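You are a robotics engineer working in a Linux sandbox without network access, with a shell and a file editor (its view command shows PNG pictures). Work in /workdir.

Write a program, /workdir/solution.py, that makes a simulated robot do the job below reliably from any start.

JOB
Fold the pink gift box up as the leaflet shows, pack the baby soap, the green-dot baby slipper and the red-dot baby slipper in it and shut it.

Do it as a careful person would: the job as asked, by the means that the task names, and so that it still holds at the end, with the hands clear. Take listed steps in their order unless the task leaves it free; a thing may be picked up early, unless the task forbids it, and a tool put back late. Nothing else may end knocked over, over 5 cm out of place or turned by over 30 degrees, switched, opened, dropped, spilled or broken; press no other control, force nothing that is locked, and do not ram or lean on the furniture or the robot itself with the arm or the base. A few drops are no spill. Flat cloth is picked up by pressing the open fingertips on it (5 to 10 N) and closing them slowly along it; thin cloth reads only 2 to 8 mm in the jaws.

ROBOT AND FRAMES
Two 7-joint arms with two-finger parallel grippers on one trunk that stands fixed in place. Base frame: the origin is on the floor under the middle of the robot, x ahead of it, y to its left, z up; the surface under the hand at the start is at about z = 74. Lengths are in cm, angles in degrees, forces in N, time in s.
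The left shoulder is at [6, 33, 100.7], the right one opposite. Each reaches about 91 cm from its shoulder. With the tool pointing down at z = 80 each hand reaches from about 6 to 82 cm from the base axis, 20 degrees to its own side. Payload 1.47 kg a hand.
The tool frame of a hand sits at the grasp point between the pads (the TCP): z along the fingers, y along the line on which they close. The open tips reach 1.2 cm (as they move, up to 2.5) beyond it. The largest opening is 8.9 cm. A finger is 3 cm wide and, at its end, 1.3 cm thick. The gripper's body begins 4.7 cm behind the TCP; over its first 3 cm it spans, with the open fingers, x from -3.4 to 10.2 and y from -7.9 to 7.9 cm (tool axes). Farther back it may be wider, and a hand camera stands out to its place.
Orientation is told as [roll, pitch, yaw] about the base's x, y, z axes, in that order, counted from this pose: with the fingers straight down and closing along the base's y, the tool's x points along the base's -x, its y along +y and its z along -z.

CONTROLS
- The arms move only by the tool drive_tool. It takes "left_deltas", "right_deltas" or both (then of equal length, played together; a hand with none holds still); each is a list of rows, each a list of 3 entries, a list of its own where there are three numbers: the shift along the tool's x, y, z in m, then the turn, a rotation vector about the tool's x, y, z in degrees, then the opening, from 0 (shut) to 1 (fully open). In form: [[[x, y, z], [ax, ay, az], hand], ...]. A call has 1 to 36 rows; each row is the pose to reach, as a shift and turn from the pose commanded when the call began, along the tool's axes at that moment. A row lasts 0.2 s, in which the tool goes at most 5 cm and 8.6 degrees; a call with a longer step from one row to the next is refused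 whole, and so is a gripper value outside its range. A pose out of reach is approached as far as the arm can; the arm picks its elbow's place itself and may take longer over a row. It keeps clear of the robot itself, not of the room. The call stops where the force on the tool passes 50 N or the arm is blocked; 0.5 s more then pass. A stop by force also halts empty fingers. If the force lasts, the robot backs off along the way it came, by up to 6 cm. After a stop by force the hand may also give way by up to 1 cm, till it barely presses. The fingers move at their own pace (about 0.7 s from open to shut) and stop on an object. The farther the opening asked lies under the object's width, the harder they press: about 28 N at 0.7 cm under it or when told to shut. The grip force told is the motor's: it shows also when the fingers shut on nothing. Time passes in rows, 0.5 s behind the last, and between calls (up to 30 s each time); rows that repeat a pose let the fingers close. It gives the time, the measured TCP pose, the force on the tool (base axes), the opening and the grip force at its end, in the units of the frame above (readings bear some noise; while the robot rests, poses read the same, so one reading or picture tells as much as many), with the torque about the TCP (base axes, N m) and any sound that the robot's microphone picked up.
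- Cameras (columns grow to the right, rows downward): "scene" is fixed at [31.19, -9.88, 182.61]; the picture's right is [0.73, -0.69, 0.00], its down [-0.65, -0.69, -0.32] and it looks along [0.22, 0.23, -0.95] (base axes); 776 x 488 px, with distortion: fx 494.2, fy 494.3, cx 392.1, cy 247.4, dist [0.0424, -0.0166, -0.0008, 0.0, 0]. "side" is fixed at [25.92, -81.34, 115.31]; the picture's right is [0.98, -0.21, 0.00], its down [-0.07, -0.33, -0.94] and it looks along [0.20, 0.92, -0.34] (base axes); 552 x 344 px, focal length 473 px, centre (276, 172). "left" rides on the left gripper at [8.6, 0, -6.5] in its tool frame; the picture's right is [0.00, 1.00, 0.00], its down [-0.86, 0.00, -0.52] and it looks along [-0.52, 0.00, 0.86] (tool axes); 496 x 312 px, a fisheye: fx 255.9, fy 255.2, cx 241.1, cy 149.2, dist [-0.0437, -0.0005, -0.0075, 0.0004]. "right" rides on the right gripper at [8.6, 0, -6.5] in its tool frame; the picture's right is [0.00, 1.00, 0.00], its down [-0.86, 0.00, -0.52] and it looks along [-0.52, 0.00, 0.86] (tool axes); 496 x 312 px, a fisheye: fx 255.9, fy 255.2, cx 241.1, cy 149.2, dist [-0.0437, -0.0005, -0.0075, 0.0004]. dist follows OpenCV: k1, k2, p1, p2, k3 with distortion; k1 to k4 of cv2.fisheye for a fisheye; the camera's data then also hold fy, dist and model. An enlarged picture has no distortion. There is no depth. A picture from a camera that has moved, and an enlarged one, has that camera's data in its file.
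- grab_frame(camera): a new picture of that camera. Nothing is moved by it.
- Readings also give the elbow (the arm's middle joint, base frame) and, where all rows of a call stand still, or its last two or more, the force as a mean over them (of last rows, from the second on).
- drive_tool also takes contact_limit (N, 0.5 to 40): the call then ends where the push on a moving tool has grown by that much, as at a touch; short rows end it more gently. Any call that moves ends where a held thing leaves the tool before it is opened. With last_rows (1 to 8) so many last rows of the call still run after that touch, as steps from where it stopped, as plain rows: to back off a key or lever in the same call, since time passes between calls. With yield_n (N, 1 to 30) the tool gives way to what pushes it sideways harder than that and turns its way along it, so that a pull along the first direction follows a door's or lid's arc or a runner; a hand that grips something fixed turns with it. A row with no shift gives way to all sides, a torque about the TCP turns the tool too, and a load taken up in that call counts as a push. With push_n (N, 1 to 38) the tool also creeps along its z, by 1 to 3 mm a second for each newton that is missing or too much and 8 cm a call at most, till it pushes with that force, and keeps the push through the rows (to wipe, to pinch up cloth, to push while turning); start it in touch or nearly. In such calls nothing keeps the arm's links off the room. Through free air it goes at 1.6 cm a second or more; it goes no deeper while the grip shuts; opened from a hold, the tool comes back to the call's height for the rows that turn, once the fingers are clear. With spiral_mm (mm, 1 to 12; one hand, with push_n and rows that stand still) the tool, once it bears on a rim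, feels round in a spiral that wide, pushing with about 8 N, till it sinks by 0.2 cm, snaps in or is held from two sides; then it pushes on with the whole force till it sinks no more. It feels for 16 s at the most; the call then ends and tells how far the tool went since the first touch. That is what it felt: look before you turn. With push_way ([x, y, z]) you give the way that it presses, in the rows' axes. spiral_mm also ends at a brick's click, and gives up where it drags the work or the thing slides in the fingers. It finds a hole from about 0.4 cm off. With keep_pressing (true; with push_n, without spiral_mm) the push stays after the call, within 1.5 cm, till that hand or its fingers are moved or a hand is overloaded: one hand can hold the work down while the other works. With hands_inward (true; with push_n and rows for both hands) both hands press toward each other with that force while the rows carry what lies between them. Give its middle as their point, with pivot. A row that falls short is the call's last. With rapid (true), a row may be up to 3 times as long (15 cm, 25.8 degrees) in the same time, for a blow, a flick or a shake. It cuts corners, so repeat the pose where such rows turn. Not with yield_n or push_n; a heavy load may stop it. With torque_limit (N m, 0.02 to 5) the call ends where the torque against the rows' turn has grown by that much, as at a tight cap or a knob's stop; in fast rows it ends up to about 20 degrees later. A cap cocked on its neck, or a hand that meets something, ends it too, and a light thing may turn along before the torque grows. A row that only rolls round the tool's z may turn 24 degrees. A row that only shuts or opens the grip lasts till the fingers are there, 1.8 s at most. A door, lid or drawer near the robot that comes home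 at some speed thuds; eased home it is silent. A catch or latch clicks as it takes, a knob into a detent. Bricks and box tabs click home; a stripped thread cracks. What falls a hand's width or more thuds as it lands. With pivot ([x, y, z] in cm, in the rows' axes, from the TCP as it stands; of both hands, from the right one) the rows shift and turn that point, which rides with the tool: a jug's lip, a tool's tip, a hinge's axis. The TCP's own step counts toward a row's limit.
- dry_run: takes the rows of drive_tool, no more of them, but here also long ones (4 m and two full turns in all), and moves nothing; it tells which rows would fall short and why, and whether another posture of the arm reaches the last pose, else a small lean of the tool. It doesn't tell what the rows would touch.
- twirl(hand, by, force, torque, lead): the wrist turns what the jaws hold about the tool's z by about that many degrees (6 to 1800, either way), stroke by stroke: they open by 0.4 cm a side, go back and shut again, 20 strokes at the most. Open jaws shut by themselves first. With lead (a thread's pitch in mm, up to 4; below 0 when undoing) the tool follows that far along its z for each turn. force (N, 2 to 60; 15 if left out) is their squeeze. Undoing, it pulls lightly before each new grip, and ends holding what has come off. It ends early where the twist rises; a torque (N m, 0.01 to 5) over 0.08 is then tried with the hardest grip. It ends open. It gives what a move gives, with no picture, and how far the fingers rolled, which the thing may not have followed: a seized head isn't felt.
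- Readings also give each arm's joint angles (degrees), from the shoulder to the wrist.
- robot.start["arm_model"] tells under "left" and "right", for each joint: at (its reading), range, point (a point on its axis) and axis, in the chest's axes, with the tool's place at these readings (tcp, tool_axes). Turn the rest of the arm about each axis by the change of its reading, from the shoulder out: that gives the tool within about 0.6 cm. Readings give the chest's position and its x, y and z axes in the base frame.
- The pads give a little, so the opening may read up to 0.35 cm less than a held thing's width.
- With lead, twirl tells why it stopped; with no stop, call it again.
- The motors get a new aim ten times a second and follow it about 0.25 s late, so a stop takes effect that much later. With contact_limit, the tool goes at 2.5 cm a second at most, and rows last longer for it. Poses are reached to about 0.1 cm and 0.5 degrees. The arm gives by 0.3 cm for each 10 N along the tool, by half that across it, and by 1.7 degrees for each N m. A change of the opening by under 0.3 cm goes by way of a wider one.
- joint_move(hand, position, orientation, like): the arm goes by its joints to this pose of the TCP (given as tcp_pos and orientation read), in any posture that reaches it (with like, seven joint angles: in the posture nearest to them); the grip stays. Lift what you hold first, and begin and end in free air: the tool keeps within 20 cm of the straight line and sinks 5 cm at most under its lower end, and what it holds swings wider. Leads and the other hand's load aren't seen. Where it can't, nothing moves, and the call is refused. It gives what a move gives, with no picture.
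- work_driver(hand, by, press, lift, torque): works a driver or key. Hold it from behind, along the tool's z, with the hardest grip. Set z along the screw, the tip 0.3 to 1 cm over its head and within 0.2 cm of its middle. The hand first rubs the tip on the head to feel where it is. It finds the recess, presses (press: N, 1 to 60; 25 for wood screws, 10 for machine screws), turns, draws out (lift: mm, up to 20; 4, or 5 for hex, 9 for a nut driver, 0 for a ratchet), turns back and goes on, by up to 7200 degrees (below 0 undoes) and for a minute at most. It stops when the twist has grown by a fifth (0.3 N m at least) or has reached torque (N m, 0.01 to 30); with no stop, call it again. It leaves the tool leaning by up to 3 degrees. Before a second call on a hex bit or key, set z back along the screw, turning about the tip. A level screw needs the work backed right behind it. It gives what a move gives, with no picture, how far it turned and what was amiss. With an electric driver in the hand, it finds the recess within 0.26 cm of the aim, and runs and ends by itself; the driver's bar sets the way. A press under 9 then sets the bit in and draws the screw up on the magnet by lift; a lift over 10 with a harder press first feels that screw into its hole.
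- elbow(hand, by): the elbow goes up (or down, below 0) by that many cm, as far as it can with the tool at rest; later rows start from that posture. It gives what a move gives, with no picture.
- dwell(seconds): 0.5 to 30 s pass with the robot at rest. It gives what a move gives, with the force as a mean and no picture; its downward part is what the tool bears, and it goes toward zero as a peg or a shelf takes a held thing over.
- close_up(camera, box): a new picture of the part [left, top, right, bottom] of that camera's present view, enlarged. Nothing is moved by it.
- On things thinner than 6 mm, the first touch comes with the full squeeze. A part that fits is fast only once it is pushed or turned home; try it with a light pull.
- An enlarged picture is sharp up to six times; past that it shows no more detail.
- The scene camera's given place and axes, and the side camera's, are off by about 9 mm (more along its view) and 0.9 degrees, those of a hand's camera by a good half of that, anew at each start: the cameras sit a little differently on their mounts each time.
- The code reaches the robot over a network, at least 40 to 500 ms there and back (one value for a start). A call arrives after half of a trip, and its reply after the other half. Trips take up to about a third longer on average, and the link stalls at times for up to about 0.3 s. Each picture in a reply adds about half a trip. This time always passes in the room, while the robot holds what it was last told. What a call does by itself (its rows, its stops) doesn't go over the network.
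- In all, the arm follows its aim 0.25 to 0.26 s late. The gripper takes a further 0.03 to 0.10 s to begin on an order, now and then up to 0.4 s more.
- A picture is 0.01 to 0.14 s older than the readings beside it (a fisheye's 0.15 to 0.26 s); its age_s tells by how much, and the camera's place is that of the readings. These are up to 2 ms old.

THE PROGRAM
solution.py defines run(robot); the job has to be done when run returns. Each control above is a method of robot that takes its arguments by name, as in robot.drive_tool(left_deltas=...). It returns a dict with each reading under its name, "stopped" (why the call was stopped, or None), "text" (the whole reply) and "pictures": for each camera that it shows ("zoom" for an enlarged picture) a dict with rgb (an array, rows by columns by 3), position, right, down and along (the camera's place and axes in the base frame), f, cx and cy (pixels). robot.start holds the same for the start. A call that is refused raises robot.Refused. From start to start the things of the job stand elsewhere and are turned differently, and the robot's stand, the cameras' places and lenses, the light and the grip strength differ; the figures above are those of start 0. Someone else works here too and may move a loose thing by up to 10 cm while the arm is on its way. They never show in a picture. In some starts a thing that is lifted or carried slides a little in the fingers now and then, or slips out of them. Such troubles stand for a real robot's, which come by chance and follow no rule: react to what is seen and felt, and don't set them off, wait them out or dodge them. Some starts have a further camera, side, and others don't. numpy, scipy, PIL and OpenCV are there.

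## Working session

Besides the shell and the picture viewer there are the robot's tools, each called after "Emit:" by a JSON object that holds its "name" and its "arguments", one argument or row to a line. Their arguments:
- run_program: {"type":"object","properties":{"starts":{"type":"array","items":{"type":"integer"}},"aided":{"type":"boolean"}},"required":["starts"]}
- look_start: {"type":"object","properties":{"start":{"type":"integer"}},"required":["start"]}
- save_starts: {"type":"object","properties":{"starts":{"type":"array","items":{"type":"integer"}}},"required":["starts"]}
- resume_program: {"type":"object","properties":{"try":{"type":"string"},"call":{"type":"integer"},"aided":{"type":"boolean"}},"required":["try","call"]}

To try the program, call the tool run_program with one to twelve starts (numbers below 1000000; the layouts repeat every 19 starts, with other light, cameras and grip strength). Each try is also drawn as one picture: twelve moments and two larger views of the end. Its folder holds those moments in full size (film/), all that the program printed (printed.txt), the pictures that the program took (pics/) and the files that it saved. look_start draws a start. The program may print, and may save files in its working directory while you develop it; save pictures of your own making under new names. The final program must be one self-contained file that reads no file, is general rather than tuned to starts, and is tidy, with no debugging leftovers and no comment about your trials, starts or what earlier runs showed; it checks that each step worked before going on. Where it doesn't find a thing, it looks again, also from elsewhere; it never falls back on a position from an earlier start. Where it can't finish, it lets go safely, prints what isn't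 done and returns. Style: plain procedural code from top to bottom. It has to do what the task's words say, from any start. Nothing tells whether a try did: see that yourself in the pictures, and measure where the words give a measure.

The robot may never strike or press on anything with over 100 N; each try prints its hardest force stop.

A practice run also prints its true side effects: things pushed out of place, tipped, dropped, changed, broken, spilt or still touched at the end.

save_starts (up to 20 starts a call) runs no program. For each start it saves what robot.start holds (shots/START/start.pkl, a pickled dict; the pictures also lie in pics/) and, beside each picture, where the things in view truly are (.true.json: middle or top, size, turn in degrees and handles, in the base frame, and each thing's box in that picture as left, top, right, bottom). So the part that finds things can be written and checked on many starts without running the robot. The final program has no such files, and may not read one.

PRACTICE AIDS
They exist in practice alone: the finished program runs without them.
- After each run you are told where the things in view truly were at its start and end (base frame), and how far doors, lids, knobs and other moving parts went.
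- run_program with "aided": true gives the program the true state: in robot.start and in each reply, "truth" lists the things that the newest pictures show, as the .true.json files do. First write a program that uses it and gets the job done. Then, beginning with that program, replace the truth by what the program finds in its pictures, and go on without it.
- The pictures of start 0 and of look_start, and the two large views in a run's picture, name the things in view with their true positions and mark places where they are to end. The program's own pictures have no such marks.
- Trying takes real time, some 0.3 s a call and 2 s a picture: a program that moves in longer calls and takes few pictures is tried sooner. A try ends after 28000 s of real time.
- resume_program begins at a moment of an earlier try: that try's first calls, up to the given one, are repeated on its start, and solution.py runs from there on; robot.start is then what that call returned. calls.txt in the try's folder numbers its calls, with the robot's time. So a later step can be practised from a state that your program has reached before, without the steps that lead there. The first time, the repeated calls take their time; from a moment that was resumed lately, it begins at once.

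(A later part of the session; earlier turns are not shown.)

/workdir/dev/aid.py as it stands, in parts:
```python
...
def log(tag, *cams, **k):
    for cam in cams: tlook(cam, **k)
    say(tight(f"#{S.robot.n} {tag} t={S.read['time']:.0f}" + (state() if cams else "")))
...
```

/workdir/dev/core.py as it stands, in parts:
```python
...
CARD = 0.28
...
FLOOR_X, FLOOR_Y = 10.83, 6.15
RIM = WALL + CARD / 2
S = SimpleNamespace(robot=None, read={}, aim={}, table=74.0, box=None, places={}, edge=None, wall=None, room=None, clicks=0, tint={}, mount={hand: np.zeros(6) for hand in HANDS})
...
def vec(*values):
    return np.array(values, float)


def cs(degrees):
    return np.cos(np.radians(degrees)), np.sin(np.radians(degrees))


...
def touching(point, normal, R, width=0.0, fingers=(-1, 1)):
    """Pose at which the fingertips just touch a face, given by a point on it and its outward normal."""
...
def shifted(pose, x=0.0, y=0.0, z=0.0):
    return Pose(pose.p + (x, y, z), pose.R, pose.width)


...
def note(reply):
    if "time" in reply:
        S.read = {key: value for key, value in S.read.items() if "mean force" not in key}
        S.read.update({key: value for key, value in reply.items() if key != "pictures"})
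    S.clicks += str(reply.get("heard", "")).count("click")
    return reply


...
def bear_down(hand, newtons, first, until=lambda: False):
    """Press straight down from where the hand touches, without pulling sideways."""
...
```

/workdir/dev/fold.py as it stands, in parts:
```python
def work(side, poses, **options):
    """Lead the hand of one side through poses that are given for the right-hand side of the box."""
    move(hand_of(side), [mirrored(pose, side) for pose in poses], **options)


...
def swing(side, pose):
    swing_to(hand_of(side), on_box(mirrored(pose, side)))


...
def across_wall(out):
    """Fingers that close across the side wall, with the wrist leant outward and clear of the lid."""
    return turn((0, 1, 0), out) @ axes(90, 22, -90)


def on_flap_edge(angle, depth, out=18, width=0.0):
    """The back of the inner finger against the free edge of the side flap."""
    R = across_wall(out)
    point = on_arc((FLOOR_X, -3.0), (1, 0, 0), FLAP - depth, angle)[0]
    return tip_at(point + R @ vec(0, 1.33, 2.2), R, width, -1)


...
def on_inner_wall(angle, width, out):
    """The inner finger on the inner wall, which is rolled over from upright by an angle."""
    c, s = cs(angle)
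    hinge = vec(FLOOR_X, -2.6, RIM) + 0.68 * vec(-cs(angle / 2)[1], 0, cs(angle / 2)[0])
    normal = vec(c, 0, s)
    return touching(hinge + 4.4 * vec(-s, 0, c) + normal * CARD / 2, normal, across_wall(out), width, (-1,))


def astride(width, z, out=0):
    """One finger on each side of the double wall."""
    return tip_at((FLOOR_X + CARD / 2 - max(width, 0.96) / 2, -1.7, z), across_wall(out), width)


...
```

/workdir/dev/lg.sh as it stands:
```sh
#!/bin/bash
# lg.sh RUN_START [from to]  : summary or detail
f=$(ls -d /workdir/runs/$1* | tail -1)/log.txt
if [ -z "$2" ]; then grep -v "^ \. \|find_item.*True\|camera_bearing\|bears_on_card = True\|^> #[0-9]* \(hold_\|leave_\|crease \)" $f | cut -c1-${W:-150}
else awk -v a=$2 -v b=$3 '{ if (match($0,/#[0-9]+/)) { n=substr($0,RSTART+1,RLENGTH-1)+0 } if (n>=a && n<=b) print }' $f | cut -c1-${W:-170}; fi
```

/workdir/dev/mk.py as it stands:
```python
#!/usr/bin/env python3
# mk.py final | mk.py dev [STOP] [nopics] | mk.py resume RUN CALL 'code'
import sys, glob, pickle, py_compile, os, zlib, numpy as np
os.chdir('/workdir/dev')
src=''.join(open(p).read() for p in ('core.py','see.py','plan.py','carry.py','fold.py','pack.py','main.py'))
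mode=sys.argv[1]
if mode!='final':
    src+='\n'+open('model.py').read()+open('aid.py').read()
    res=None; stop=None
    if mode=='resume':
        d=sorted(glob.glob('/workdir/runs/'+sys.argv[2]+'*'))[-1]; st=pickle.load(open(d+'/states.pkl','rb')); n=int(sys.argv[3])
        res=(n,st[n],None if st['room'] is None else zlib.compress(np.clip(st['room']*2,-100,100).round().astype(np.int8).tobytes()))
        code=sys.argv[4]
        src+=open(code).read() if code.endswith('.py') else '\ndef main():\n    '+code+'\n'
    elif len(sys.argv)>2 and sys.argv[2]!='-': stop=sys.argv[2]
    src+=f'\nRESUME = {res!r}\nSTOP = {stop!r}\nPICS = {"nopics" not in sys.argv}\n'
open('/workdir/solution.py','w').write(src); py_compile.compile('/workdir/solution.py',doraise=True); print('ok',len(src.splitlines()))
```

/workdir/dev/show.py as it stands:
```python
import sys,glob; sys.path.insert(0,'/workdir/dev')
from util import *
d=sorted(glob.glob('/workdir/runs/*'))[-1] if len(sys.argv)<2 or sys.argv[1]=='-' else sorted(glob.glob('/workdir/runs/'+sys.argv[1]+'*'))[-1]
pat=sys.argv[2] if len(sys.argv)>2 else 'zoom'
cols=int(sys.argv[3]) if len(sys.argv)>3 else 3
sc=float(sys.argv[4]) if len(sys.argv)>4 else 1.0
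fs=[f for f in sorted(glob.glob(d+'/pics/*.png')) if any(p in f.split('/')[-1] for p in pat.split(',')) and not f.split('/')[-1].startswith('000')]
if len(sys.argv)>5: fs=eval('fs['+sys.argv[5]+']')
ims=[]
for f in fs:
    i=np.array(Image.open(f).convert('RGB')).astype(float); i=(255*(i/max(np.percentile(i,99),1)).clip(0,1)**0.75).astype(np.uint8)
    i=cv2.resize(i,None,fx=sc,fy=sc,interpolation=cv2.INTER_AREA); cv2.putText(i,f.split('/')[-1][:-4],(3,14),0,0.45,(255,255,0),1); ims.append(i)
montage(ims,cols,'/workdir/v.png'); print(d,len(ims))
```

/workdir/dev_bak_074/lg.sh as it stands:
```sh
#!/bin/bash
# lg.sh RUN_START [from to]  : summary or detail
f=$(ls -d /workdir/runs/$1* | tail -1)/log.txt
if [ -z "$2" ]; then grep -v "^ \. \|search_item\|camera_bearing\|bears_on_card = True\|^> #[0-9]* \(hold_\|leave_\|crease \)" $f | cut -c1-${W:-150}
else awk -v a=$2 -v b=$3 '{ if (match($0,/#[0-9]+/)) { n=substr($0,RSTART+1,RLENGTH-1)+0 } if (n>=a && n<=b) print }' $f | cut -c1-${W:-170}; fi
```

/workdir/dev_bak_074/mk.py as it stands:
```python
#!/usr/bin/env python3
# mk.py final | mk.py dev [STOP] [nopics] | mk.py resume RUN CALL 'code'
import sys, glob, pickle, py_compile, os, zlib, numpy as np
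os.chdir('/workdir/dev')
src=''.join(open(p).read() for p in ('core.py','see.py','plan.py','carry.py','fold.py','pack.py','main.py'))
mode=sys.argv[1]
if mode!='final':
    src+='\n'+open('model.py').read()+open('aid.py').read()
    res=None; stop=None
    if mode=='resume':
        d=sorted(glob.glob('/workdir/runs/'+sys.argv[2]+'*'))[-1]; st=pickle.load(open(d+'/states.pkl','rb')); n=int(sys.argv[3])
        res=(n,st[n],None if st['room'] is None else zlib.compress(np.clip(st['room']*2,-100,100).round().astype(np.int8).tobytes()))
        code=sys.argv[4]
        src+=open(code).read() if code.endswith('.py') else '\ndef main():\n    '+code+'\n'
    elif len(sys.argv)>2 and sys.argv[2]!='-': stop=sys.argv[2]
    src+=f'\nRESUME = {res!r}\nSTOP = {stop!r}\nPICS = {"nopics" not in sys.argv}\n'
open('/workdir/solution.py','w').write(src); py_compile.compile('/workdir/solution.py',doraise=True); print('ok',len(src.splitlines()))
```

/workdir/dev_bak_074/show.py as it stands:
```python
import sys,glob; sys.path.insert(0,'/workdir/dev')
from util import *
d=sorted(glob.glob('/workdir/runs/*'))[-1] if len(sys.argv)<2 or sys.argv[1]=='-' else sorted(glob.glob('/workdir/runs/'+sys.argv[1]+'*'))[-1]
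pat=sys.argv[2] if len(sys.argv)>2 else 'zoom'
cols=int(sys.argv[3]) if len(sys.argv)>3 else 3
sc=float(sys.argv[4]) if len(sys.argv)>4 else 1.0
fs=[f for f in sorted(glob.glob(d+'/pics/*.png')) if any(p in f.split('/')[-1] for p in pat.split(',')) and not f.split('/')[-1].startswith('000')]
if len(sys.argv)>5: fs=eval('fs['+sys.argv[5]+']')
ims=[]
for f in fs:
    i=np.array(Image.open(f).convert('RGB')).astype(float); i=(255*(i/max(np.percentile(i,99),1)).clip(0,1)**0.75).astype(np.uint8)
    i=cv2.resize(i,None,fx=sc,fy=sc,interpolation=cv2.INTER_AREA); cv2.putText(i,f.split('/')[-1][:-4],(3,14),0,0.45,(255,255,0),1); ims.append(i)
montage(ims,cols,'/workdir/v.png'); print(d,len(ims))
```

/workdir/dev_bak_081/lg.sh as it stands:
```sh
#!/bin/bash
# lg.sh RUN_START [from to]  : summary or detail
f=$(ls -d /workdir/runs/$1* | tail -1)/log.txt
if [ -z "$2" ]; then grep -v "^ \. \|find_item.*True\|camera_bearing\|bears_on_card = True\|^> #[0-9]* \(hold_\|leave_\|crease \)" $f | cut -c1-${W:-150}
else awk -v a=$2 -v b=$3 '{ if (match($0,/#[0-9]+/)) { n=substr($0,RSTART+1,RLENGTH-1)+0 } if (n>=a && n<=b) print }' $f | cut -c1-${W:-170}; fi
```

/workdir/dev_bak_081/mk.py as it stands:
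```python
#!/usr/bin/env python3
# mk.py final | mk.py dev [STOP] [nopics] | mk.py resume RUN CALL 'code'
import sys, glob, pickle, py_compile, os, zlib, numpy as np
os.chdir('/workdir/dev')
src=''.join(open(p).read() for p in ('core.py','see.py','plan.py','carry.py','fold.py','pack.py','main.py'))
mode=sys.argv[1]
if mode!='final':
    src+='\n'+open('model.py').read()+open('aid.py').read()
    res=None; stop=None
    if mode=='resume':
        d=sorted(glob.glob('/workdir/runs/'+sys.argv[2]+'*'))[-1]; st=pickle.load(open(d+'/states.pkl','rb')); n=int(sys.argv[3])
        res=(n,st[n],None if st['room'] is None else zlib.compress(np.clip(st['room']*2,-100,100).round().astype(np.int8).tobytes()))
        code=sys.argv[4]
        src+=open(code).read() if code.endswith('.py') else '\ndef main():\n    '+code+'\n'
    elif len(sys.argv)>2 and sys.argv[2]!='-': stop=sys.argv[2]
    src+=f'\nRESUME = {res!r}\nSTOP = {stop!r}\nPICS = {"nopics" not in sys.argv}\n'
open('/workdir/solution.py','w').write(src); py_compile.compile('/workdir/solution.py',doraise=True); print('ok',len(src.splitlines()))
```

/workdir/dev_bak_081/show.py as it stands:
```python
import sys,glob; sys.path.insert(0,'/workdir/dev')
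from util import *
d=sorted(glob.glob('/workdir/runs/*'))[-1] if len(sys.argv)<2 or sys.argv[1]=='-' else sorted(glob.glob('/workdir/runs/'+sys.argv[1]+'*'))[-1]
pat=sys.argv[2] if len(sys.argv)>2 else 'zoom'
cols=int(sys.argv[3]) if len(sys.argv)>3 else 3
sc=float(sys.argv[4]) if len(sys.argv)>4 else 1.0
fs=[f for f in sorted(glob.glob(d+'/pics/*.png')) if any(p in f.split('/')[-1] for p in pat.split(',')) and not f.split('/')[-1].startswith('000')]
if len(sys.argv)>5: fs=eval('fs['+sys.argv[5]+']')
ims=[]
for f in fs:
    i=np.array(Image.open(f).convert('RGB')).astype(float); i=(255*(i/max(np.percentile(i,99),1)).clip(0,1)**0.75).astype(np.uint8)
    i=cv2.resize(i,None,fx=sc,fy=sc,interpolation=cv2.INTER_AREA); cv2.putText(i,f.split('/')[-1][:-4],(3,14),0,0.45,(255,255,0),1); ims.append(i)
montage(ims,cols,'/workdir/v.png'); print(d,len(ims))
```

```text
truly, at the end (base frame, cm): pink gift box middle [48.7, 1.4, 74.1], turned -89.0 degrees; baby soap middle [48.8, 1.7, 75.5], turned -178.0 degrees; pink gift box inside top [49.1, 1.4, 74.3], turned -89.0 degrees; green-dot baby slipper middle [49.0, 7.2, 75.9], turned 90.0 degrees; red-dot baby slipper middle [49.1, -4.3, 75.9], turned 90.0 degrees; pink gift box left wall top middle [48.5, 11.9, 80.3], turned to 85.1 degrees (shut 90.0, open 0.0); pink gift box right wall top middle [48.9, -9.1, 80.2], turned to 94.8 degrees (shut 90.0, open 0.0); pink gift box left outer wall middle [48.5, 12.3, 77.2], turned to 89.6 degrees (shut 90.0, open 0.0); pink gift box left front ear middle [45.1, 11.9, 77.1], turned to 89.5 degrees (shut 90.0, open 0.0); pink gift box left lid wing middle [48.6, 11.2, 77.8], turned to 89.0 degrees (shut 90.0, open 0.0); pink gift box left inner wall middle [48.6, 11.6, 77.3], turned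 to 94.2 degrees (shut 90.0, open 0.0); pink gift box left back ear middle [51.9, 12.0, 77.0], turned to 89.6 degrees (shut 90.0, open 0.0); pink gift box right front ear middle [45.4, -9.1, 77.1], turned to 89.5 degrees (shut 90.0, open 0.0); pink gift box right outer wall middle [48.9, -9.4, 77.2], turned to 89.6 degrees (shut 90.0, open 0.0); pink gift box right lid wing middle [48.9, -8.4, 77.8], turned to 88.0 degrees (shut 90.0, open 0.0); pink gift box right inner wall middle [48.9, -8.8, 77.2], turned to 85.5 degrees (shut 90.0, open 0.0)
truly, parts that move: pink gift box left front ear turns from 90 (shut) to 0 (open) degrees: -0 at the start, -15.9 to 142.1 on the way, 89.5 at the end; pink gift box left wall top turns from 90 (shut) to 0 (open) degrees: 0 at the start, -0.2 to 90.8 on the way, 85.1 at the end; pink gift box left inner wall turns from 90 (shut) to 0 (open) degrees: 0 at the start, 0 to 108 on the way, 94.2 at the end; pink gift box left outer wall turns from 90 (shut) to 0 (open) degrees: 0 at the start, 0 to 90.4 on the way, 89.6 at the end; pink gift box right front ear turns from 90 (shut) to 0 (open) degrees: -0 at the start, -15.9 to 143 on the way, 89.5 at the end; pink gift box right outer wall turns from 90 (shut) to 0 (open) degrees: 0 at the start, -2 to 90.4 on the way, 89.6 at the end; pink gift box right wall top turns from 90 (shut) to 0 (open) degrees: 0 at the start, -0.5 to 94.8 on the way, 94.8 at the end; pink gift box front wall turns from 90 (shut) to 0 (open) degrees: 0 at the start, -4.3 to 143.5 on the way, 89.1 at the end
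The box is folded, packed and shut.

start 170: the program ran to its end; ended at 880 s after 412 calls; force stops 0; side effects: none; picture: runs/082_start170/film.png
truly, at the start (base frame, cm): pink gift box middle [41.9, 11.7, 74.1], turned -77.0 degrees; baby soap middle [59.7, 35.9, 75.2], turned -25.0 degrees; pink gift box inside top [42.3, 11.8, 74.3], turned -77.0 degrees; green-dot baby slipper middle [47.3, 39.6, 75.6], turned -163.0 degrees; red-dot baby slipper middle [40.7, -23.5, 75.6], turned -109.0 degrees; pink gift box right outer wall middle [45.1, -1.8, 74.1], turned to 0.0 degrees (shut 90.0, open 0.0); pink gift box right back ear middle [53.8, 0.9, 74.1], turned to 0.0 degrees (shut 90.0, open 0.0); pink gift box right wall top middle [45.8, -5.1, 74.1], turned to 0.0 degrees (shut 90.0, open 0.0); pink gift box right inner wall middle [46.6, -8.4, 74.1], turned to 0.0 degrees (shut 90.0, open 0.0); pink gift box right front ear middle [36.1, -3.2, 74.1], turned to -0.0 degrees (shut 90.0, open 0.0); pink gift box back wall middle [50.9, 13.8, 74.1], turned to -0.0 degrees (shut 90.0, open 0.0); pink gift box right lid wing middle [62.5, 4.3, 74.1], turned to 0.0 degrees (shut 90.0, open 0.0); pink gift box left inner wall middle [37.2, 31.8, 74.1], turned to 0.0 degrees (shut 90.0, open 0.0); pink gift box left back ear middle [47.7, 26.7, 74.1], turned to 0.0 degrees (shut 90.0, open 0.0); pink gift box front wall middle [33.0, 9.6, 74.1], turned to 0.0 degrees (shut 90.0, open 0.0); pink gift box lid middle [59.7, 15.9, 74.1], turned to -0.0 degrees (shut 90.0, open 0.0)
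truly, at the end (base frame, cm): pink gift box middle [48.0, 12.8, 74.1], turned -88.0 degrees; baby soap middle [48.1, 13.2, 75.5], turned -178.0 degrees; pink gift box inside top [48.4, 12.8, 74.3], turned -88.0 degrees; green-dot baby slipper middle [48.1, 18.9, 75.9], turned 90.0 degrees; red-dot baby slipper middle [48.6, 7.0, 75.9], turned 92.0 degrees; pink gift box left wall top middle [47.6, 23.3, 80.2], turned to 90.5 degrees (shut 90.0, open 0.0); pink gift box left outer wall middle [47.6, 23.6, 77.2], turned to 89.6 degrees (shut 90.0, open 0.0); pink gift box left front ear middle [44.1, 23.1, 77.1], turned to 89.5 degrees (shut 90.0, open 0.0); pink gift box right wall top middle [48.5, 2.3, 80.2], turned to 94.9 degrees (shut 90.0, open 0.0); pink gift box left lid wing middle [47.6, 22.5, 77.8], turned to 89.0 degrees (shut 90.0, open 0.0); pink gift box left inner wall middle [47.6, 22.9, 77.2], turned to 88.8 degrees (shut 90.0, open 0.0); pink gift box left back ear middle [50.9, 23.4, 77.0], turned to 89.6 degrees (shut 90.0, open 0.0); pink gift box right outer wall middle [48.5, 1.9, 77.2], turned to 89.6 degrees (shut 90.0, open 0.0); pink gift box right front ear middle [45.0, 2.1, 77.1], turned to 89.5 degrees (shut 90.0, open 0.0); pink gift box right lid wing middle [48.4, 3.0, 77.8], turned to 87.9 degrees (shut 90.0, open 0.0); pink gift box right inner wall middle [48.4, 2.6, 77.2], turned to 85.4 degrees (shut 90.0, open 0.0)
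truly, parts that move: pink gift box right outer wall turns from 90 (shut) to 0 (open) degrees: 0 at the start, 0 to 90.4 on the way, 89.6 at the end; pink gift box right back ear turns from 90 (shut) to 0 (open) degrees: 0 at the start, -26.5 to 140.5 on the way, 89.5 at the end; pink gift box right wall top turns from 90 (shut) to 0 (open) degrees: 0 at the start, -0.2 to 94.9 on the way, 94.9 at the end; pink gift box right inner wall turns from 90 (shut) to 0 (open) degrees: 0 at the start, 0 to 105.9 on the way, 85.4 at the end; pink gift box right front ear turns from 90 (shut) to 0 (open) degrees: -0 at the start, -17.1 to 142.4 on the way, 89.5 at the end; pink gift box back wall turns from 90 (shut) to 0 (open) degrees: -0 at the start, -0 to 147.2 on the way, 91.3 at the end; pink gift box right lid wing turns from 90 (shut) to 0 (open) degrees: 0 at the start, 0 to 140 on the way, 87.9 at the end; pink gift box left inner wall turns from 90 (shut) to 0 (open) degrees: 0 at the start, -1.4 to 108.2 on the way, 88.8 at the end
The box is folded, packed and shut.
```

```bash
cd /workdir/dev; python3 t27.py 082 | cut -c1-420; ./lg.sh 082_start153 | tail -22 | cut -c1-170; ./lg.sh 082_start159 | tail -16 | cut -c1-170
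```

```text
137 1  (10.69,1.95|2,-2,12 w0.93) (10.69,1.85|10,-8,28) (10.70,1.82|0,1,27) *2 T(10.1,6.70|18) T(10.1,6.70|18) T(10.1,6.66|21) back=86 front=85 Rinner=90 Rtop=89
137 -1  (10.30,1.80|-4,1,4 w0.92) (10.30,1.78|2,-7,28) (10.31,1.73|0,-2,30) (10.30,1.65|1,-2,34) *2 T(10.1,6.88|19) back=86 front=85 Linner=96 Ltop=84
141 1  (10.53,1.82|4,-1,8 w0.9) (10.53,1.71|6,-6,24) (10.53,1.48|2,-2,25) (10.53,1.44|2,-3,34) T(10.1,6.93|16) *2 T(10.1,6.93|17) T(10.1,6.91|19) back=86 front=84 Rinner=97 Rtop=83
141 -1  (10.52,1.79|-1,0,5 w0.97) (10.47,1.58|5,-7,23) *2 T(10.1,6.86|19) back=85 front=85 Linner=91 Ltop=88
144 1  (10.39,1.80|-2,2,3 w0.91) (10.39,1.78|4,-6,21) (10.39,1.65|4,-4,26) *2 T(10.0,6.89|19) back=89 front=84 Rinner=96 Rtop=83
144 -1  (10.54,1.87|2,-2,13 w0.93) (10.53,1.77|6,-6,30) *2 T(10.2,6.88|14) T(10.2,6.81|19) back=89 front=85 Linner=89 Ltop=91
153 1  (10.35,1.65|-2,1,2 w0.94) (10.36,1.47|2,-6,18) (10.37,1.44|1,-1,24) (10.38,1.17|2,-3,27) (10.39,0.84|-2,2,26) (10.39,0.80|4,-4,39) (10.39,0.79|-2,0,35) T(9.8,7.09|15) T(9.5,6.98|19) T(9.4,6.90|23) T(9.1,6.82|28) T(9.1,6.81|34) (10.44,1.30|3,-4,15) (10.44,1.28|2,-5,26) (10.43,0.91|1,0,28) (10.43,0.84|2,-4,36) 
153 -1  (10.51,1.65|-0,1,2 w0.91) (10.51,1.62|4,-4,21) (10.49,1.37|3,-3,27) (10.50,1.15|-1,-1,28) (10.51,0.92|1,-1,32) (10.50,0.85|-0,-2,34) T(9.5,7.08|24) T(9.7,7.12|15) T(9.3,7.02|21) T(9.3,6.99|30) T(9.3,6.96|31) T(9.2,6.95|39) T(9.2,6.98|24) T(8.9,6.87|42) T(8.9,6.90|26) T(8.7,6.80|44) T(8.8,6.89|21) T(8.6,6.81|43) 
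155 1  (10.38,1.78|0,1,4 w0.91) (10.37,1.78|6,-5,20) (10.37,1.74|3,-3,26) (10.36,1.55|2,-1,30) *2 T(10.1,6.96|14) T(10.1,6.95|18) T(10.1,6.96|18) T(10.1,6.94|21) back=88 front=84 Rinner=98 Rtop=82
155 -1  (10.47,1.85|1,-2,10 w0.92) (10.49,1.76|5,-7,31) (10.49,1.73|-2,-1,30) *2 T(10.1,6.91|14) T(10.1,6.88|18) T(10.1,6.87|20) back=88 front=85 Linner=91 Ltop=88
157 1  (10.49,1.85|2,-1,8 w0.92) (10.48,1.76|6,-6,23) *2 T(10.1,6.93|14) T(10.1,6.90|17) T(10.1,6.85|19) back=90 front=85 Rinner=92 Rtop=88
157 -1  (10.46,1.89|-1,-0,6 w0.92) (10.45,1.78|3,-8,28) (10.45,1.74|0,-3,32) *2 T(10.1,6.87|18) T(10.1,6.87|18) T(10.1,6.87|19) back=90 front=86 Linner=90 Ltop=89
159 1  (10.40,1.65|-2,-1,3 w0.95) (10.40,1.57|3,-5,17) (10.40,1.34|0,-1,18) (10.40,1.31|3,-4,28) (10.37,1.02|1,-0,28) (10.39,0.82|2,-0,33) (10.39,0.81|1,-0,33) (10.39,0.80|0,-2,38) T(9.7,7.19|16) T(9.6,7.16|18) T(9.4,7.09|19) T(9.3,7.05|23) T(9.3,7.03|33) (10.45,1.58|4,-8,23) (10.45,1.37|1,-0,24) (10.45,0.99|-0,1,26) (10.44,0.85|4,-5,37) 
162 1  (10.40,1.84|1,0,6 w0.92) (10.40,1.83|6,-5,22) (10.39,1.79|4,-3,28) (10.38,1.70|2,-1,30) *2 T(10.1,6.95|13) T(10.1,6.94|18) T(10.1,6.95|18) T(10.1,6.93|21) back=89 front=84 Rinner=97 Rtop=82
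162 -1  (10.46,1.85|1,-1,10 w0.9) (10.47,1.74|4,-7,28) (10.45,1.69|1,-3,34) *2 T(10.1,6.91|14) T(10.1,6.86|19) back=89 front=85 Linner=92 Ltop=87
164 1  (10.62,1.64|4,-1,4 w0.93) (10.61,1.62|9,-5,23) (10.62,1.44|1,-2,24) (10.63,1.20|1,-1,28) (10.63,1.17|3,-2,36) T(10.0,6.76|21) *2 back=86 front=84 Rinner=99 Rtop=80
164 -1  (10.36,1.79|-2,-1,5 w0.95) (10.38,1.56|2,-6,20) *2 T(9.9,6.84|22) back=85 front=84 Linner=92 Ltop=87
165 1  (10.42,1.80|0,-1,8 w0.92) (10.42,1.68|4,-6,21) *2 T(10.0,6.91|16) T(10.0,6.90|18) T(10.0,6.89|19) back=86 front=84 Rinner=94 Rtop=85
165 -1  (10.49,1.85|3,-1,9 w0.94) (10.49,1.80|7,-8,29) (10.50,1.74|0,1,28) *2 T(10.1,6.84|17) T(10.1,6.81|18) T(10.1,6.79|21) back=86 front=86 Linner=86 Ltop=93
168 1  (10.44,1.74|-1,1,4 w0.9) (10.43,1.73|3,-4,22) (10.44,1.55|2,-4,27) (10.44,1.52|1,-3,35) T(10.1,6.94|16) *2 T(10.1,6.95|16) T(10.1,6.92|22) back=88 front=84 Rinner=97 Rtop=82
168 -1  (10.40,1.89|0,-2,8 w0.9) (10.40,1.63|3,-5,22) *2 T(10.1,6.88|20) back=87 front=85 Linner=94 Ltop=85
170 1  (10.39,1.81|1,-0,4 w0.92) (10.38,1.73|6,-6,19) (10.40,1.53|3,0,23) *2 T(10.2,6.87|19) back=87 front=85 Rinner=91 Rtop=88
170 -1  (10.52,1.82|3,-0,10 w0.95) (10.51,1.74|5,-7,28) (10.54,1.67|2,-4,32) *2 T(10.1,6.94|12) T(10.1,6.83|19) back=86 front=86 Linner=88 Ltop=91
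 #140 bears_on_card left = True
#145 fold_ears t=369 box[-0.3 0.1 0.2] 0/0 back=79 front=90 Lbear=83 Lfear=84 lid=6 Rbear=-10
> #152 fold_ears 1
 #155 bears_on_card right = True
 #159 bears_on_card right = True
#164 fold_ears t=426 box[-0.3 0. 0.2] 0/0 back=80 front=90 Lbear=82 Lfear=84 lid=6 Rbear=80 Rfear=80
> #164 raise_side 1
 #172 bears_on_card right = True
#177 raise_side t=456 box[-0.3 0. 0.1] 0/0 back=79 front=90 Lbear=82 Lfear=84 lid=6 Rbear=90 Rfear=86 Router=90
> #184 raise_side -1
 #191 bears_on_card left = True
#196 raise_side t=498 box[-0.3 0. 0.1] 0/0 back=78 front=90 Lbear=90 Lfear=90 Linner=-4 Louter=90 Ltop=5 lid=6 Rbear=80 Rfear=86 Router=46
> #203 roll_side 1
 #232 bears_on_card right = True
 #255 bears_on_card right = True
  !! #271 heard click, click
#278 roll_side t=666 box[-0.1 -0.9 0.2] 0/0 back=84 front=84 Lbear=82 Lfear=84 Linner=-4 Louter=47 Ltop=5 lid=6 Rbear=90 Rfear=90 Rinner=100 Router=90
> #285 roll_side -1
 #320 bears_on_card left = True
 #343 bears_on_card left = True
 #364 bears_on_card left = True
PRINT Stopped, as the tabs of an inner wall did not click into their slots. Not done: fold the box; pack the baby soap; pack the green-dot baby slippe
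#162 fold_ears t=346 box[-0.2 0.1 0.2] 0/0 back=78 front=90 Lbear=82 Lfear=84 lid=6 Rbear=-10
> #169 fold_ears 1
 #172 bears_on_card right = True
 #176 bears_on_card right = True
#181 fold_ears t=399 box[-0.3 0. 0.1] 0/0 back=79 front=90 Lbear=82 Lfear=84 lid=6 Rbear=79 Rfear=81
> #181 raise_side 1
 #189 bears_on_card right = True
#194 raise_side t=427 box[-0.2 0. 0.2] 0/0 back=78 front=90 Lbear=82 Lfear=84 lid=6 Rbear=90 Rfear=86 Router=90
> #201 raise_side -1
 #208 bears_on_card left = True
#213 raise_side t=467 box[-0.2 0. 0.2] 0/0 back=78 front=90 Lbear=90 Lfear=90 Louter=90 Ltop=6 lid=6 Rbear=79 Rfear=86 Router=46
> #220 roll_side 1
 #250 bears_on_card right = True
 #275 bears_on_card right = True
 #298 bears_on_card right = True
PRINT Stopped, as the tabs of an inner wall did not click into their slots. Not done: fold the box; pack the baby soap; pack the green-dot baby slippe
```

```bash
cd /workdir/dev; cat > x1.py <<'E'
def on_inner2(angle, width, out, radius=4.4, top=None):
    c, s = cs(angle)
    top = angle / 2 if top is None else top
    hinge = vec(FLOOR_X, -2.6, RIM) + 0.68 * vec(-cs(top)[1], 0, cs(top)[0])
    normal = vec(c, 0, s)
    return touching(hinge + radius * vec(-s, 0, c) + normal * CARD / 2, normal, across_wall(out), width, (-1,))
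def main():
    side=1; hand='right'; clicks=S.clicks+2
    L=lambda t:log(t,'side',P=(11,0,5),half=8)
    swing(side, shifted(on_flap_edge(40, -1.5), x=2, z=8))
    work(side, [shifted(on_flap_edge(40, -1.5), x=1, z=6), on_flap_edge(40, -1.0)])
    work(side, [on_flap_edge(*stage) for stage in ((46, 0.4), (55, 0.6, 18, 1), (65, 0.7, 15, 3), (78, 0.7, 10, 5), (92, 0.7, 10, 7.2))], step=0.8)
    work(side, [on_inner_wall(*stage) for stage in ((30, 7.2, 10), (65, 7.2, 10), (90, 7.2, 10))], step=0.7); L('90')
    for st in ((90,7.2,10,1.5,55),(110,7.2,10,1.5,75),(130,7.2,10,1.5,97),(130,6,8,3,95),(135,4.8,5,4.4,90)):
        work(side,[on_inner2(*st)],step=0.5); L(str(st))
    work(side, [astride(5.2, 3.4, 3), astride(5.2, 2.6)], step=0.5); L('astride')
    W=np.linspace(4.8, 0, 13)
    work(side, [astride(width, np.interp(width, (1, 2.4, 3.6, 5.2), (1.6, 1.72, 1.87, 2.5))) for width in W[:6]], rest=2); L('2.8')
    work(side, [astride(width, np.interp(width, (1, 2.4, 3.6, 5.2), (1.6, 1.72, 1.87, 2.5))) for width in W[6:]], rest=4); L('squeezed')
    bear_down(hand, 36, 0.8, lambda: S.clicks >= clicks); L('pushed')
E
python3 mk.py resume 082_start159 220 x1.py
```

```text
ok 1470
```

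Emit:
{"name": "resume_program", "arguments": {
  "try": "082_start159",
  "call": 220,
  "aided": true
}}

```text
start 159: the program ran to its end; ended at 517 s after 26 calls; force stops 0; side effects: gift lid is still touched; gift left dust is still touched; gift right side is still touched; gift right inner is still touched; picture: runs/083_start159/film.png
truly, at the start (base frame, cm): pink gift box middle [40.3, -2.9, 74.1], turned -80.0 degrees; baby soap middle [54.3, 24.0, 75.2], turned -176.0 degrees; pink gift box inside top [40.7, -2.9, 74.3], turned -80.0 degrees; green-dot baby slipper middle [43.7, 37.6, 75.6], turned 172.0 degrees; red-dot baby slipper middle [26.2, -25.0, 75.6], turned 19.0 degrees; pink gift box right outer wall middle [42.7, -16.6, 74.1], turned to 0.0 degrees (shut 90.0, open 0.0); pink gift box right wall top middle [43.3, -20.0, 74.1], turned to 0.0 degrees (shut 90.0, open 0.0); pink gift box right back ear middle [51.5, -14.4, 74.1], turned to 0.0 degrees (shut 90.0, open 0.0); pink gift box left back ear middle [46.9, 11.7, 74.1], turned to 0.0 degrees (shut 90.0, open 0.0); pink gift box left inner wall middle [36.7, 17.4, 74.1], turned to 0.0 degrees (shut 90.0, open 0.0); pink gift box right inner wall middle [43.9, -23.2, 74.1], turned to 0.0 degrees (shut 90.0, open 0.0); pink gift box left lid wing middle [56.3, 12.0, 74.1], turned to 0.0 degrees (shut 90.0, open 0.0); pink gift box right front ear middle [33.7, -17.6, 74.1], turned to -0.0 degrees (shut 90.0, open 0.0); pink gift box left wall top middle [37.3, 14.1, 74.1], turned to 0.0 degrees (shut 90.0, open 0.0); pink gift box back wall middle [49.4, -1.3, 74.1], turned to -0.0 degrees (shut 90.0, open 0.0); pink gift box left outer wall middle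 [37.8, 10.7, 74.1], turned to 0.0 degrees (shut 90.0, open 0.0)
truly, at the end (base frame, cm): pink gift box middle [46.7, 5.1, 74.1], turned -90.0 degrees; baby soap middle [61.2, 34.7, 75.2], turned 150.0 degrees; pink gift box inside top [47.1, 5.1, 74.3], turned -90.0 degrees; green-dot baby slipper middle [43.8, 39.0, 75.6], turned -91.0 degrees; red-dot baby slipper middle [26.2, -25.0, 75.6], turned 19.0 degrees; pink gift box right front ear middle [43.0, -5.4, 77.3], turned to 89.5 degrees (shut 90.0, open 0.0); pink gift box right inner wall middle [46.7, -5.1, 77.4], turned to 100.1 degrees (shut 90.0, open 0.0); pink gift box right outer wall middle [46.7, -5.7, 77.2], turned to 89.7 degrees (shut 90.0, open 0.0); pink gift box right wall top middle [46.7, -5.4, 80.3], turned to 80.3 degrees (shut 90.0, open 0.0); pink gift box left lid wing middle [53.1, 17.1, 86.3], turned to -0.2 degrees (shut 90.0, open 0.0); pink gift box right back ear middle [50.3, -5.4, 77.2], turned to 89.5 degrees (shut 90.0, open 0.0); pink gift box lid middle [53.1, 5.1, 86.2], turned to 3.5 degrees (shut 90.0, open 0.0); pink gift box tuck flap middle [53.0, 5.1, 94.9], turned to -0.0 degrees (shut 90.0, open 0.0); pink gift box front wall middle [40.3, 5.1, 77.2], turned to 84.7 degrees (shut 90.0, open 0.0); pink gift box right lid wing middle [53.1, -6.8, 86.4], turned to 0.6 degrees (shut 90.0, open 0.0); pink gift box left back ear middle [50.2, 15.9, 77.2], turned to 83.8 degrees (shut 90.0, open 0.0)
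truly, parts that move: pink gift box right outer wall turns from 90 (shut) to 0 (open) degrees: 0 at the start, 0 to 90.4 on the way, 89.7 at the end; pink gift box right wall top turns from 90 (shut) to 0 (open) degrees: 0 at the start, -0.1 to 91.8 on the way, 80.3 at the end; pink gift box right back ear turns from 90 (shut) to 0 (open) degrees: 0 at the start, -26.4 to 139.1 on the way, 89.5 at the end; pink gift box left back ear turns from 90 (shut) to 0 (open) degrees: 0 at the start, -26.4 to 143.2 on the way, 83.8 at the end; pink gift box left inner wall turns from 90 (shut) to 0 (open) degrees: 0 at the start, -1.4 to 9.4 on the way, 1.3 at the end; pink gift box right inner wall turns from 90 (shut) to 0 (open) degrees: 0 at the start, 0 to 107.8 on the way, 100.1 at the end; pink gift box left lid wing turns from 90 (shut) to 0 (open) degrees: 0 at the start, -0.4 to 0.4 on the way, -0.2 at the end; pink gift box right front ear turns from 90 (shut) to 0 (open) degrees: -0 at the start, -15 to 142.3 on the way, 89.5 at the end
```

```bash
cd /workdir/dev; W=170 ./lg.sh 083_start159 0 999 | sed 's/Lbear.*Rfear=[0-9]*//; s/ j\[.*//'; python3 show.py 083 zoom 4 0.6
```

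```text
 . #221 joint t=485 R[24.36 -2.26 14.89] F[1.2 -0.8 0.4] w0.01
 . #222 drive t=486 R[21.98 -2.24 6.48] F[0.1 0.4 0.3] w0.01
 . #223 drive t=490 R[14.89 -2.14 9.23] F[0.8 -0.3 0.7] w7.16
 . #224 drive t=493 R[9.88 -1.32 6.74] F[1.3 -0.7 3. ] w7.23
#226 90 t=493 box[-0.2 -0.2 0.1] 0/0 back=88 front=82  Rinner=22 Router=90 Rtop=62
 . #227 drive t=495 R[12.55 -1.35 6.64] F[-0.1 -0.1 3.7] w7.19
#228 (90, 7.2, 10, 1.5, 55) t=495 box[-0.2 -0.2 0.1] 0/0 back=88 front=82  Rinner=20 Router=78 Rtop=77
 . #229 drive t=496 R[12.17 -1.35 6.16] F[-0.8 -1.5 6.2] w7.29
#230 (110, 7.2, 10, 1.5, 75) t=496 box[-0.2 -0.2 0.1] 0/0 back=88 front=82  Rinner=20 Router=81 Rtop=83
 . #231 drive t=497 R[12.06 -1.33 5.76] F[-2.8 -1.9 12.6] w7.4
#232 (130, 7.2, 10, 1.5, 97) t=497 box[-0.2 -0.2 0.1] 0/0 back=88 front=82  Rinner=37 Router=84 Rtop=73
 . #233 drive t=498 R[10.74 -1.43 4.44] F[-0.4 -0.4 2.6] w6.05
#234 (130, 6, 8, 3, 95) t=498 box[-0.2 -0.3 0.1] 0/0 back=88 front=85  Rinner=60 Router=86 Rtop=73
 . #235 drive t=500 R[9.33 -1.47 3.47] F[-0.8 0.5 0.7] w4.86
#236 (135, 4.8, 5, 4.4, 90) t=500 box[-0.2 -0.3 0.1] 0/0 back=88 front=85  Rinner=60 Router=86 Rtop=77
 . #237 drive t=502 R[8.44 -1.74 2.56] F[0.4 0.9 -0.2] w5.2
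#238 astride t=502 box[-0.2 -0.3 0.1] 0/0 back=87 front=85  Rinner=59 Router=87 Rtop=79
 . #239 drive t=504 R[9.54 -1.67 1.78] F[-1.4 0.3 -0.1] w2.75
#240 2.8 t=504 box[-0.2 -0.3 0.2] 0/0 back=87 front=85  Rinner=69 Router=89 Rtop=92
 . #241 drive t=512 R[10.4 -1.65 1.82] F[-0. -0.2 6.1] w0.91
#242 squeezed t=512 box[-0.1 -0.3 0.1] 0/0 back=87 front=85  Rinner=108 Router=90 Rtop=72
 . #243 drive t=514 R[10.42 -1.62 1.6 ] F[2.1 -4.3 16.6] w0.91
 . #244 drive t=515 R[10.42 -1.61 1.56] F[3. -2.1 24.2] w0.98
 . #245 drive t=516 R[10.4 -1.61 1.38] F[2.1 -1.5 27.7] w0.98
  !! #245 heard click, click
#246 pushed t=516 box[-0.1 -0.3 0.1] 0/0 back=87 front=85  Rinner=100 Router=90 Rtop=80
/workdir/runs/083_start159 10
```

```bash
cd /workdir/dev; cp x1.py x2.py; cat > x1.py <<'E'
def main():
    side=1; hand='right'; clicks=S.clicks+2
    L=lambda t:log(t,'side',P=(10,0,4),half=7)
    swing(side, shifted(on_flap_edge(40, -1.5), x=2, z=8))
    work(side, [shifted(on_flap_edge(40, -1.5), x=1, z=6), on_flap_edge(40, -1.0)])
    work(side, [on_flap_edge(*stage) for stage in ((46, 0.4), (55, 0.6, 18, 1), (65, 0.7, 15, 3), (78, 0.7, 10, 5), (92, 0.7, 10, 7.2))], step=0.8)
    work(side, [on_inner_wall(*stage) for stage in ((30, 7.2, 10), (65, 7.2, 10), (90, 7.2, 10), (105, 6.6, 10), (120, 5.9, 8), (135, 4.8, 5))], step=0.7); L('135')
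    work(side, [astride(5.2, 3.4, 3), astride(5.2, 2.6)], step=0.5); L('astride')
    work(side, [astride(width, np.interp(width, (1, 2.4, 3.6, 5.2), (1.6, 1.72, 1.87, 2.5))) for width in np.linspace(4.8, 0, 13)], rest=4); L('squeezed')
    note(S.robot.grab_frame(camera='right'))
    bear_down(hand, 36, 0.8, lambda: S.clicks >= clicks); L('pushed')
E
python3 mk.py resume 082_start159 220 x1.py; W=170 ./lg.sh 082_start159 220 232 | sed 's/ j\[.*//'
```

```text
ok 1461
 . #220 drive t=482 R[21.96 -1.97 17.05] F[-0.1 0.1 0. ] w0.0
> #220 roll_side 1
 . #221 joint t=484 R[24.36 -2.2 14.93] F[-0.9 0.2 0.9] w0.0
 . #222 drive t=485 R[22.04 -2.18 6.52] F[0. 0.5 -1. ] w0.0
 . #223 drive t=488 R[14.96 -2.19 9.24] F[1.7 -0.2 0.1] w7.16
 . #224 drive t=492 R[9.36 -1.47 3.73] F[-0.7 0. 1. ] w4.81
 . #225 drive t=494 R[8.34 -1.68 2.62] F[-0.7 0.2 0.9] w5.37
 . #226 drive t=498 R[10.4 -1.71 1.65] F[-1.6 -1.1 2.7] w0.95
 . #227 drive t=500 R[10.4 -1.68 1.57] F[2.7 -5.4 17. ] w0.95
 . #228 drive t=501 R[10.4 -1.65 1.34] F[0.1 -0.9 18.3] w0.95
 . #229 drive t=503 R[10.4 -1.64 1.31] F[2.8 -3.8 28.2] w0.95
 . #230 drive t=504 R[10.37 -1.62 1.02] F[0.7 -0.3 27.8] w0.95
 . #231 drive t=505 R[10.39 -1.63 0.82] F[2.2 -0.2 33. ] w0.96
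 . #232 drive t=507 R[10.39 -1.63 0.81] F[0.8 -0.2 33. ] w0.96
```

Emit:
{"name": "resume_program", "arguments": {
  "try": "082_start159",
  "call": 220,
  "aided": true
}}

```text
start 159: the program ran to its end; ended at 507 s after 17 calls; force stops 0; side effects: gift is still touched; gift lid is still touched; gift left dust is still touched; gift right side is still touched; gift right inner is still touched; picture: runs/084_start159/film.png
truly, at the start (base frame, cm): pink gift box middle [40.3, -2.9, 74.1], turned -80.0 degrees; baby soap middle [54.3, 24.0, 75.2], turned -176.0 degrees; pink gift box inside top [40.7, -2.9, 74.3], turned -80.0 degrees; green-dot baby slipper middle [43.7, 37.6, 75.6], turned 172.0 degrees; red-dot baby slipper middle [26.2, -25.0, 75.6], turned 19.0 degrees; pink gift box right outer wall middle [42.7, -16.6, 74.1], turned to 0.0 degrees (shut 90.0, open 0.0); pink gift box right wall top middle [43.3, -20.0, 74.1], turned to 0.0 degrees (shut 90.0, open 0.0); pink gift box right back ear middle [51.5, -14.4, 74.1], turned to 0.0 degrees (shut 90.0, open 0.0); pink gift box left back ear middle [46.9, 11.7, 74.1], turned to 0.0 degrees (shut 90.0, open 0.0); pink gift box left inner wall middle [36.7, 17.4, 74.1], turned to 0.0 degrees (shut 90.0, open 0.0); pink gift box right inner wall middle [43.9, -23.2, 74.1], turned to 0.0 degrees (shut 90.0, open 0.0); pink gift box left lid wing middle [56.3, 12.0, 74.1], turned to 0.0 degrees (shut 90.0, open 0.0); pink gift box right front ear middle [33.7, -17.6, 74.1], turned to -0.0 degrees (shut 90.0, open 0.0); pink gift box left wall top middle [37.3, 14.1, 74.1], turned to 0.0 degrees (shut 90.0, open 0.0); pink gift box back wall middle [49.4, -1.3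, 74.1], turned to -0.0 degrees (shut 90.0, open 0.0); pink gift box left outer wall middle [37.8, 10.7, 74.1], turned to 0.0 degrees (shut 90.0, open 0.0)
truly, at the end (base frame, cm): pink gift box middle [46.7, 5.1, 74.1], turned -90.0 degrees; pink gift box inside top [47.1, 5.1, 74.3], turned -90.0 degrees; green-dot baby slipper middle [43.8, 39.0, 75.6], turned -91.0 degrees; red-dot baby slipper middle [26.2, -25.0, 75.6], turned 19.0 degrees; pink gift box right front ear middle [43.0, -5.4, 77.4], turned to 89.5 degrees (shut 90.0, open 0.0); pink gift box right outer wall middle [46.7, -5.7, 77.2], turned to 89.7 degrees (shut 90.0, open 0.0); pink gift box right inner wall middle [46.7, -5.1, 77.4], turned to 101.2 degrees (shut 90.0, open 0.0); pink gift box right wall top middle [46.7, -5.4, 80.3], turned to 79.2 degrees (shut 90.0, open 0.0); pink gift box left lid wing middle [53.1, 17.1, 86.3], turned to -0.2 degrees (shut 90.0, open 0.0); pink gift box right back ear middle [50.3, -5.4, 77.2], turned to 89.5 degrees (shut 90.0, open 0.0); pink gift box lid middle [53.1, 5.1, 86.2], turned to 3.5 degrees (shut 90.0, open 0.0); pink gift box tuck flap middle [53.0, 5.1, 94.9], turned to -0.0 degrees (shut 90.0, open 0.0); pink gift box front wall middle [40.2, 5.1, 77.2], turned to 83.6 degrees (shut 90.0, open 0.0); pink gift box right lid wing middle [53.1, -6.8, 86.4], turned to 0.6 degrees (shut 90.0, open 0.0); pink gift box left back ear middle [50.3, 15.9, 77.2], turned to 83.9 degrees (shut 90.0, open 0.0); pink gift box left inner wall middle [46.7, 22.5, 81.4], turned to 1.3 degrees (shut 90.0, open 0.0)
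truly, parts that move: pink gift box right outer wall turns from 90 (shut) to 0 (open) degrees: 0 at the start, 0 to 90.4 on the way, 89.7 at the end; pink gift box right wall top turns from 90 (shut) to 0 (open) degrees: 0 at the start, 0 to 79.2 on the way, 79.2 at the end; pink gift box right back ear turns from 90 (shut) to 0 (open) degrees: 0 at the start, 0 to 90 on the way, 89.5 at the end; pink gift box left back ear turns from 90 (shut) to 0 (open) degrees: 0 at the start, 0 to 84.4 on the way, 83.9 at the end; pink gift box left inner wall turns from 90 (shut) to 0 (open) degrees: 0 at the start, 0 to 1.4 on the way, 1.3 at the end; pink gift box right inner wall turns from 90 (shut) to 0 (open) degrees: 0 at the start, 0 to 110.8 on the way, 101.2 at the end; pink gift box left lid wing turns from 90 (shut) to 0 (open) degrees: 0 at the start, -0.3 to 0 on the way, -0.2 at the end; pink gift box right front ear turns from 90 (shut) to 0 (open) degrees: -0 at the start, -0 to 90 on the way, 89.5 at the end
```

```bash
cd /workdir/dev; W=170 ./lg.sh 084_start159 0 999 | sed 's/Lbear.*Rfear=[0-9]*//; s/ j\[.*//'
```

```text
 . #221 joint t=485 R[24.35 -2.18 14.91] F[1.3 -0.7 0.4] w0.01
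 . #222 drive t=486 R[21.98 -2.16 6.5 ] F[0.1 0.4 0.3] w0.01
 . #223 drive t=490 R[14.93 -2.19 9.27] F[1.2 -1.1 -0.1] w7.13
 . #224 drive t=494 R[9.37 -1.46 3.71] F[-1.2 0.1 1.9] w4.84
#226 135 t=494 box[-0.2 -0.3 0.1] 0/0 back=88 front=83  Rinner=71 Router=90 Rtop=65
 . #227 drive t=496 R[8.33 -1.7 2.67] F[-0.8 0. 1.1] w5.24
#228 astride t=496 box[-0.2 -0.3 0.1] 0/0 back=87 front=83  Rinner=70 Router=88 Rtop=67
 . #229 drive t=500 R[10.39 -1.7 1.68] F[-2.3 0.5 2.2] w0.92
#230 squeezed t=500 box[-0.1 -0.3 0.1] 0/0 back=87 front=83  Rinner=111 Router=90 Rtop=69
 . #232 drive t=502 R[10.4 -1.67 1.6 ] F[2.3 -4.7 17.6] w0.92
 . #233 drive t=503 R[10.39 -1.64 1.37] F[0.7 -1.1 19.7] w0.92
 . #234 drive t=504 R[10.39 -1.62 1.24] F[2.9 -3.3 27.3] w0.92
 . #235 drive t=506 R[10.38 -1.6 0.95] F[-0.2 -0.2 28.2] w0.97
 . #236 drive t=507 R[10.37 -1.6 0.85] F[1.5 -1.9 34.2] w0.97
#237 pushed t=507 box[-0.1 -0.3 0.1] 0/0 back=87 front=84  Rinner=101 Router=90 Rtop=79
```

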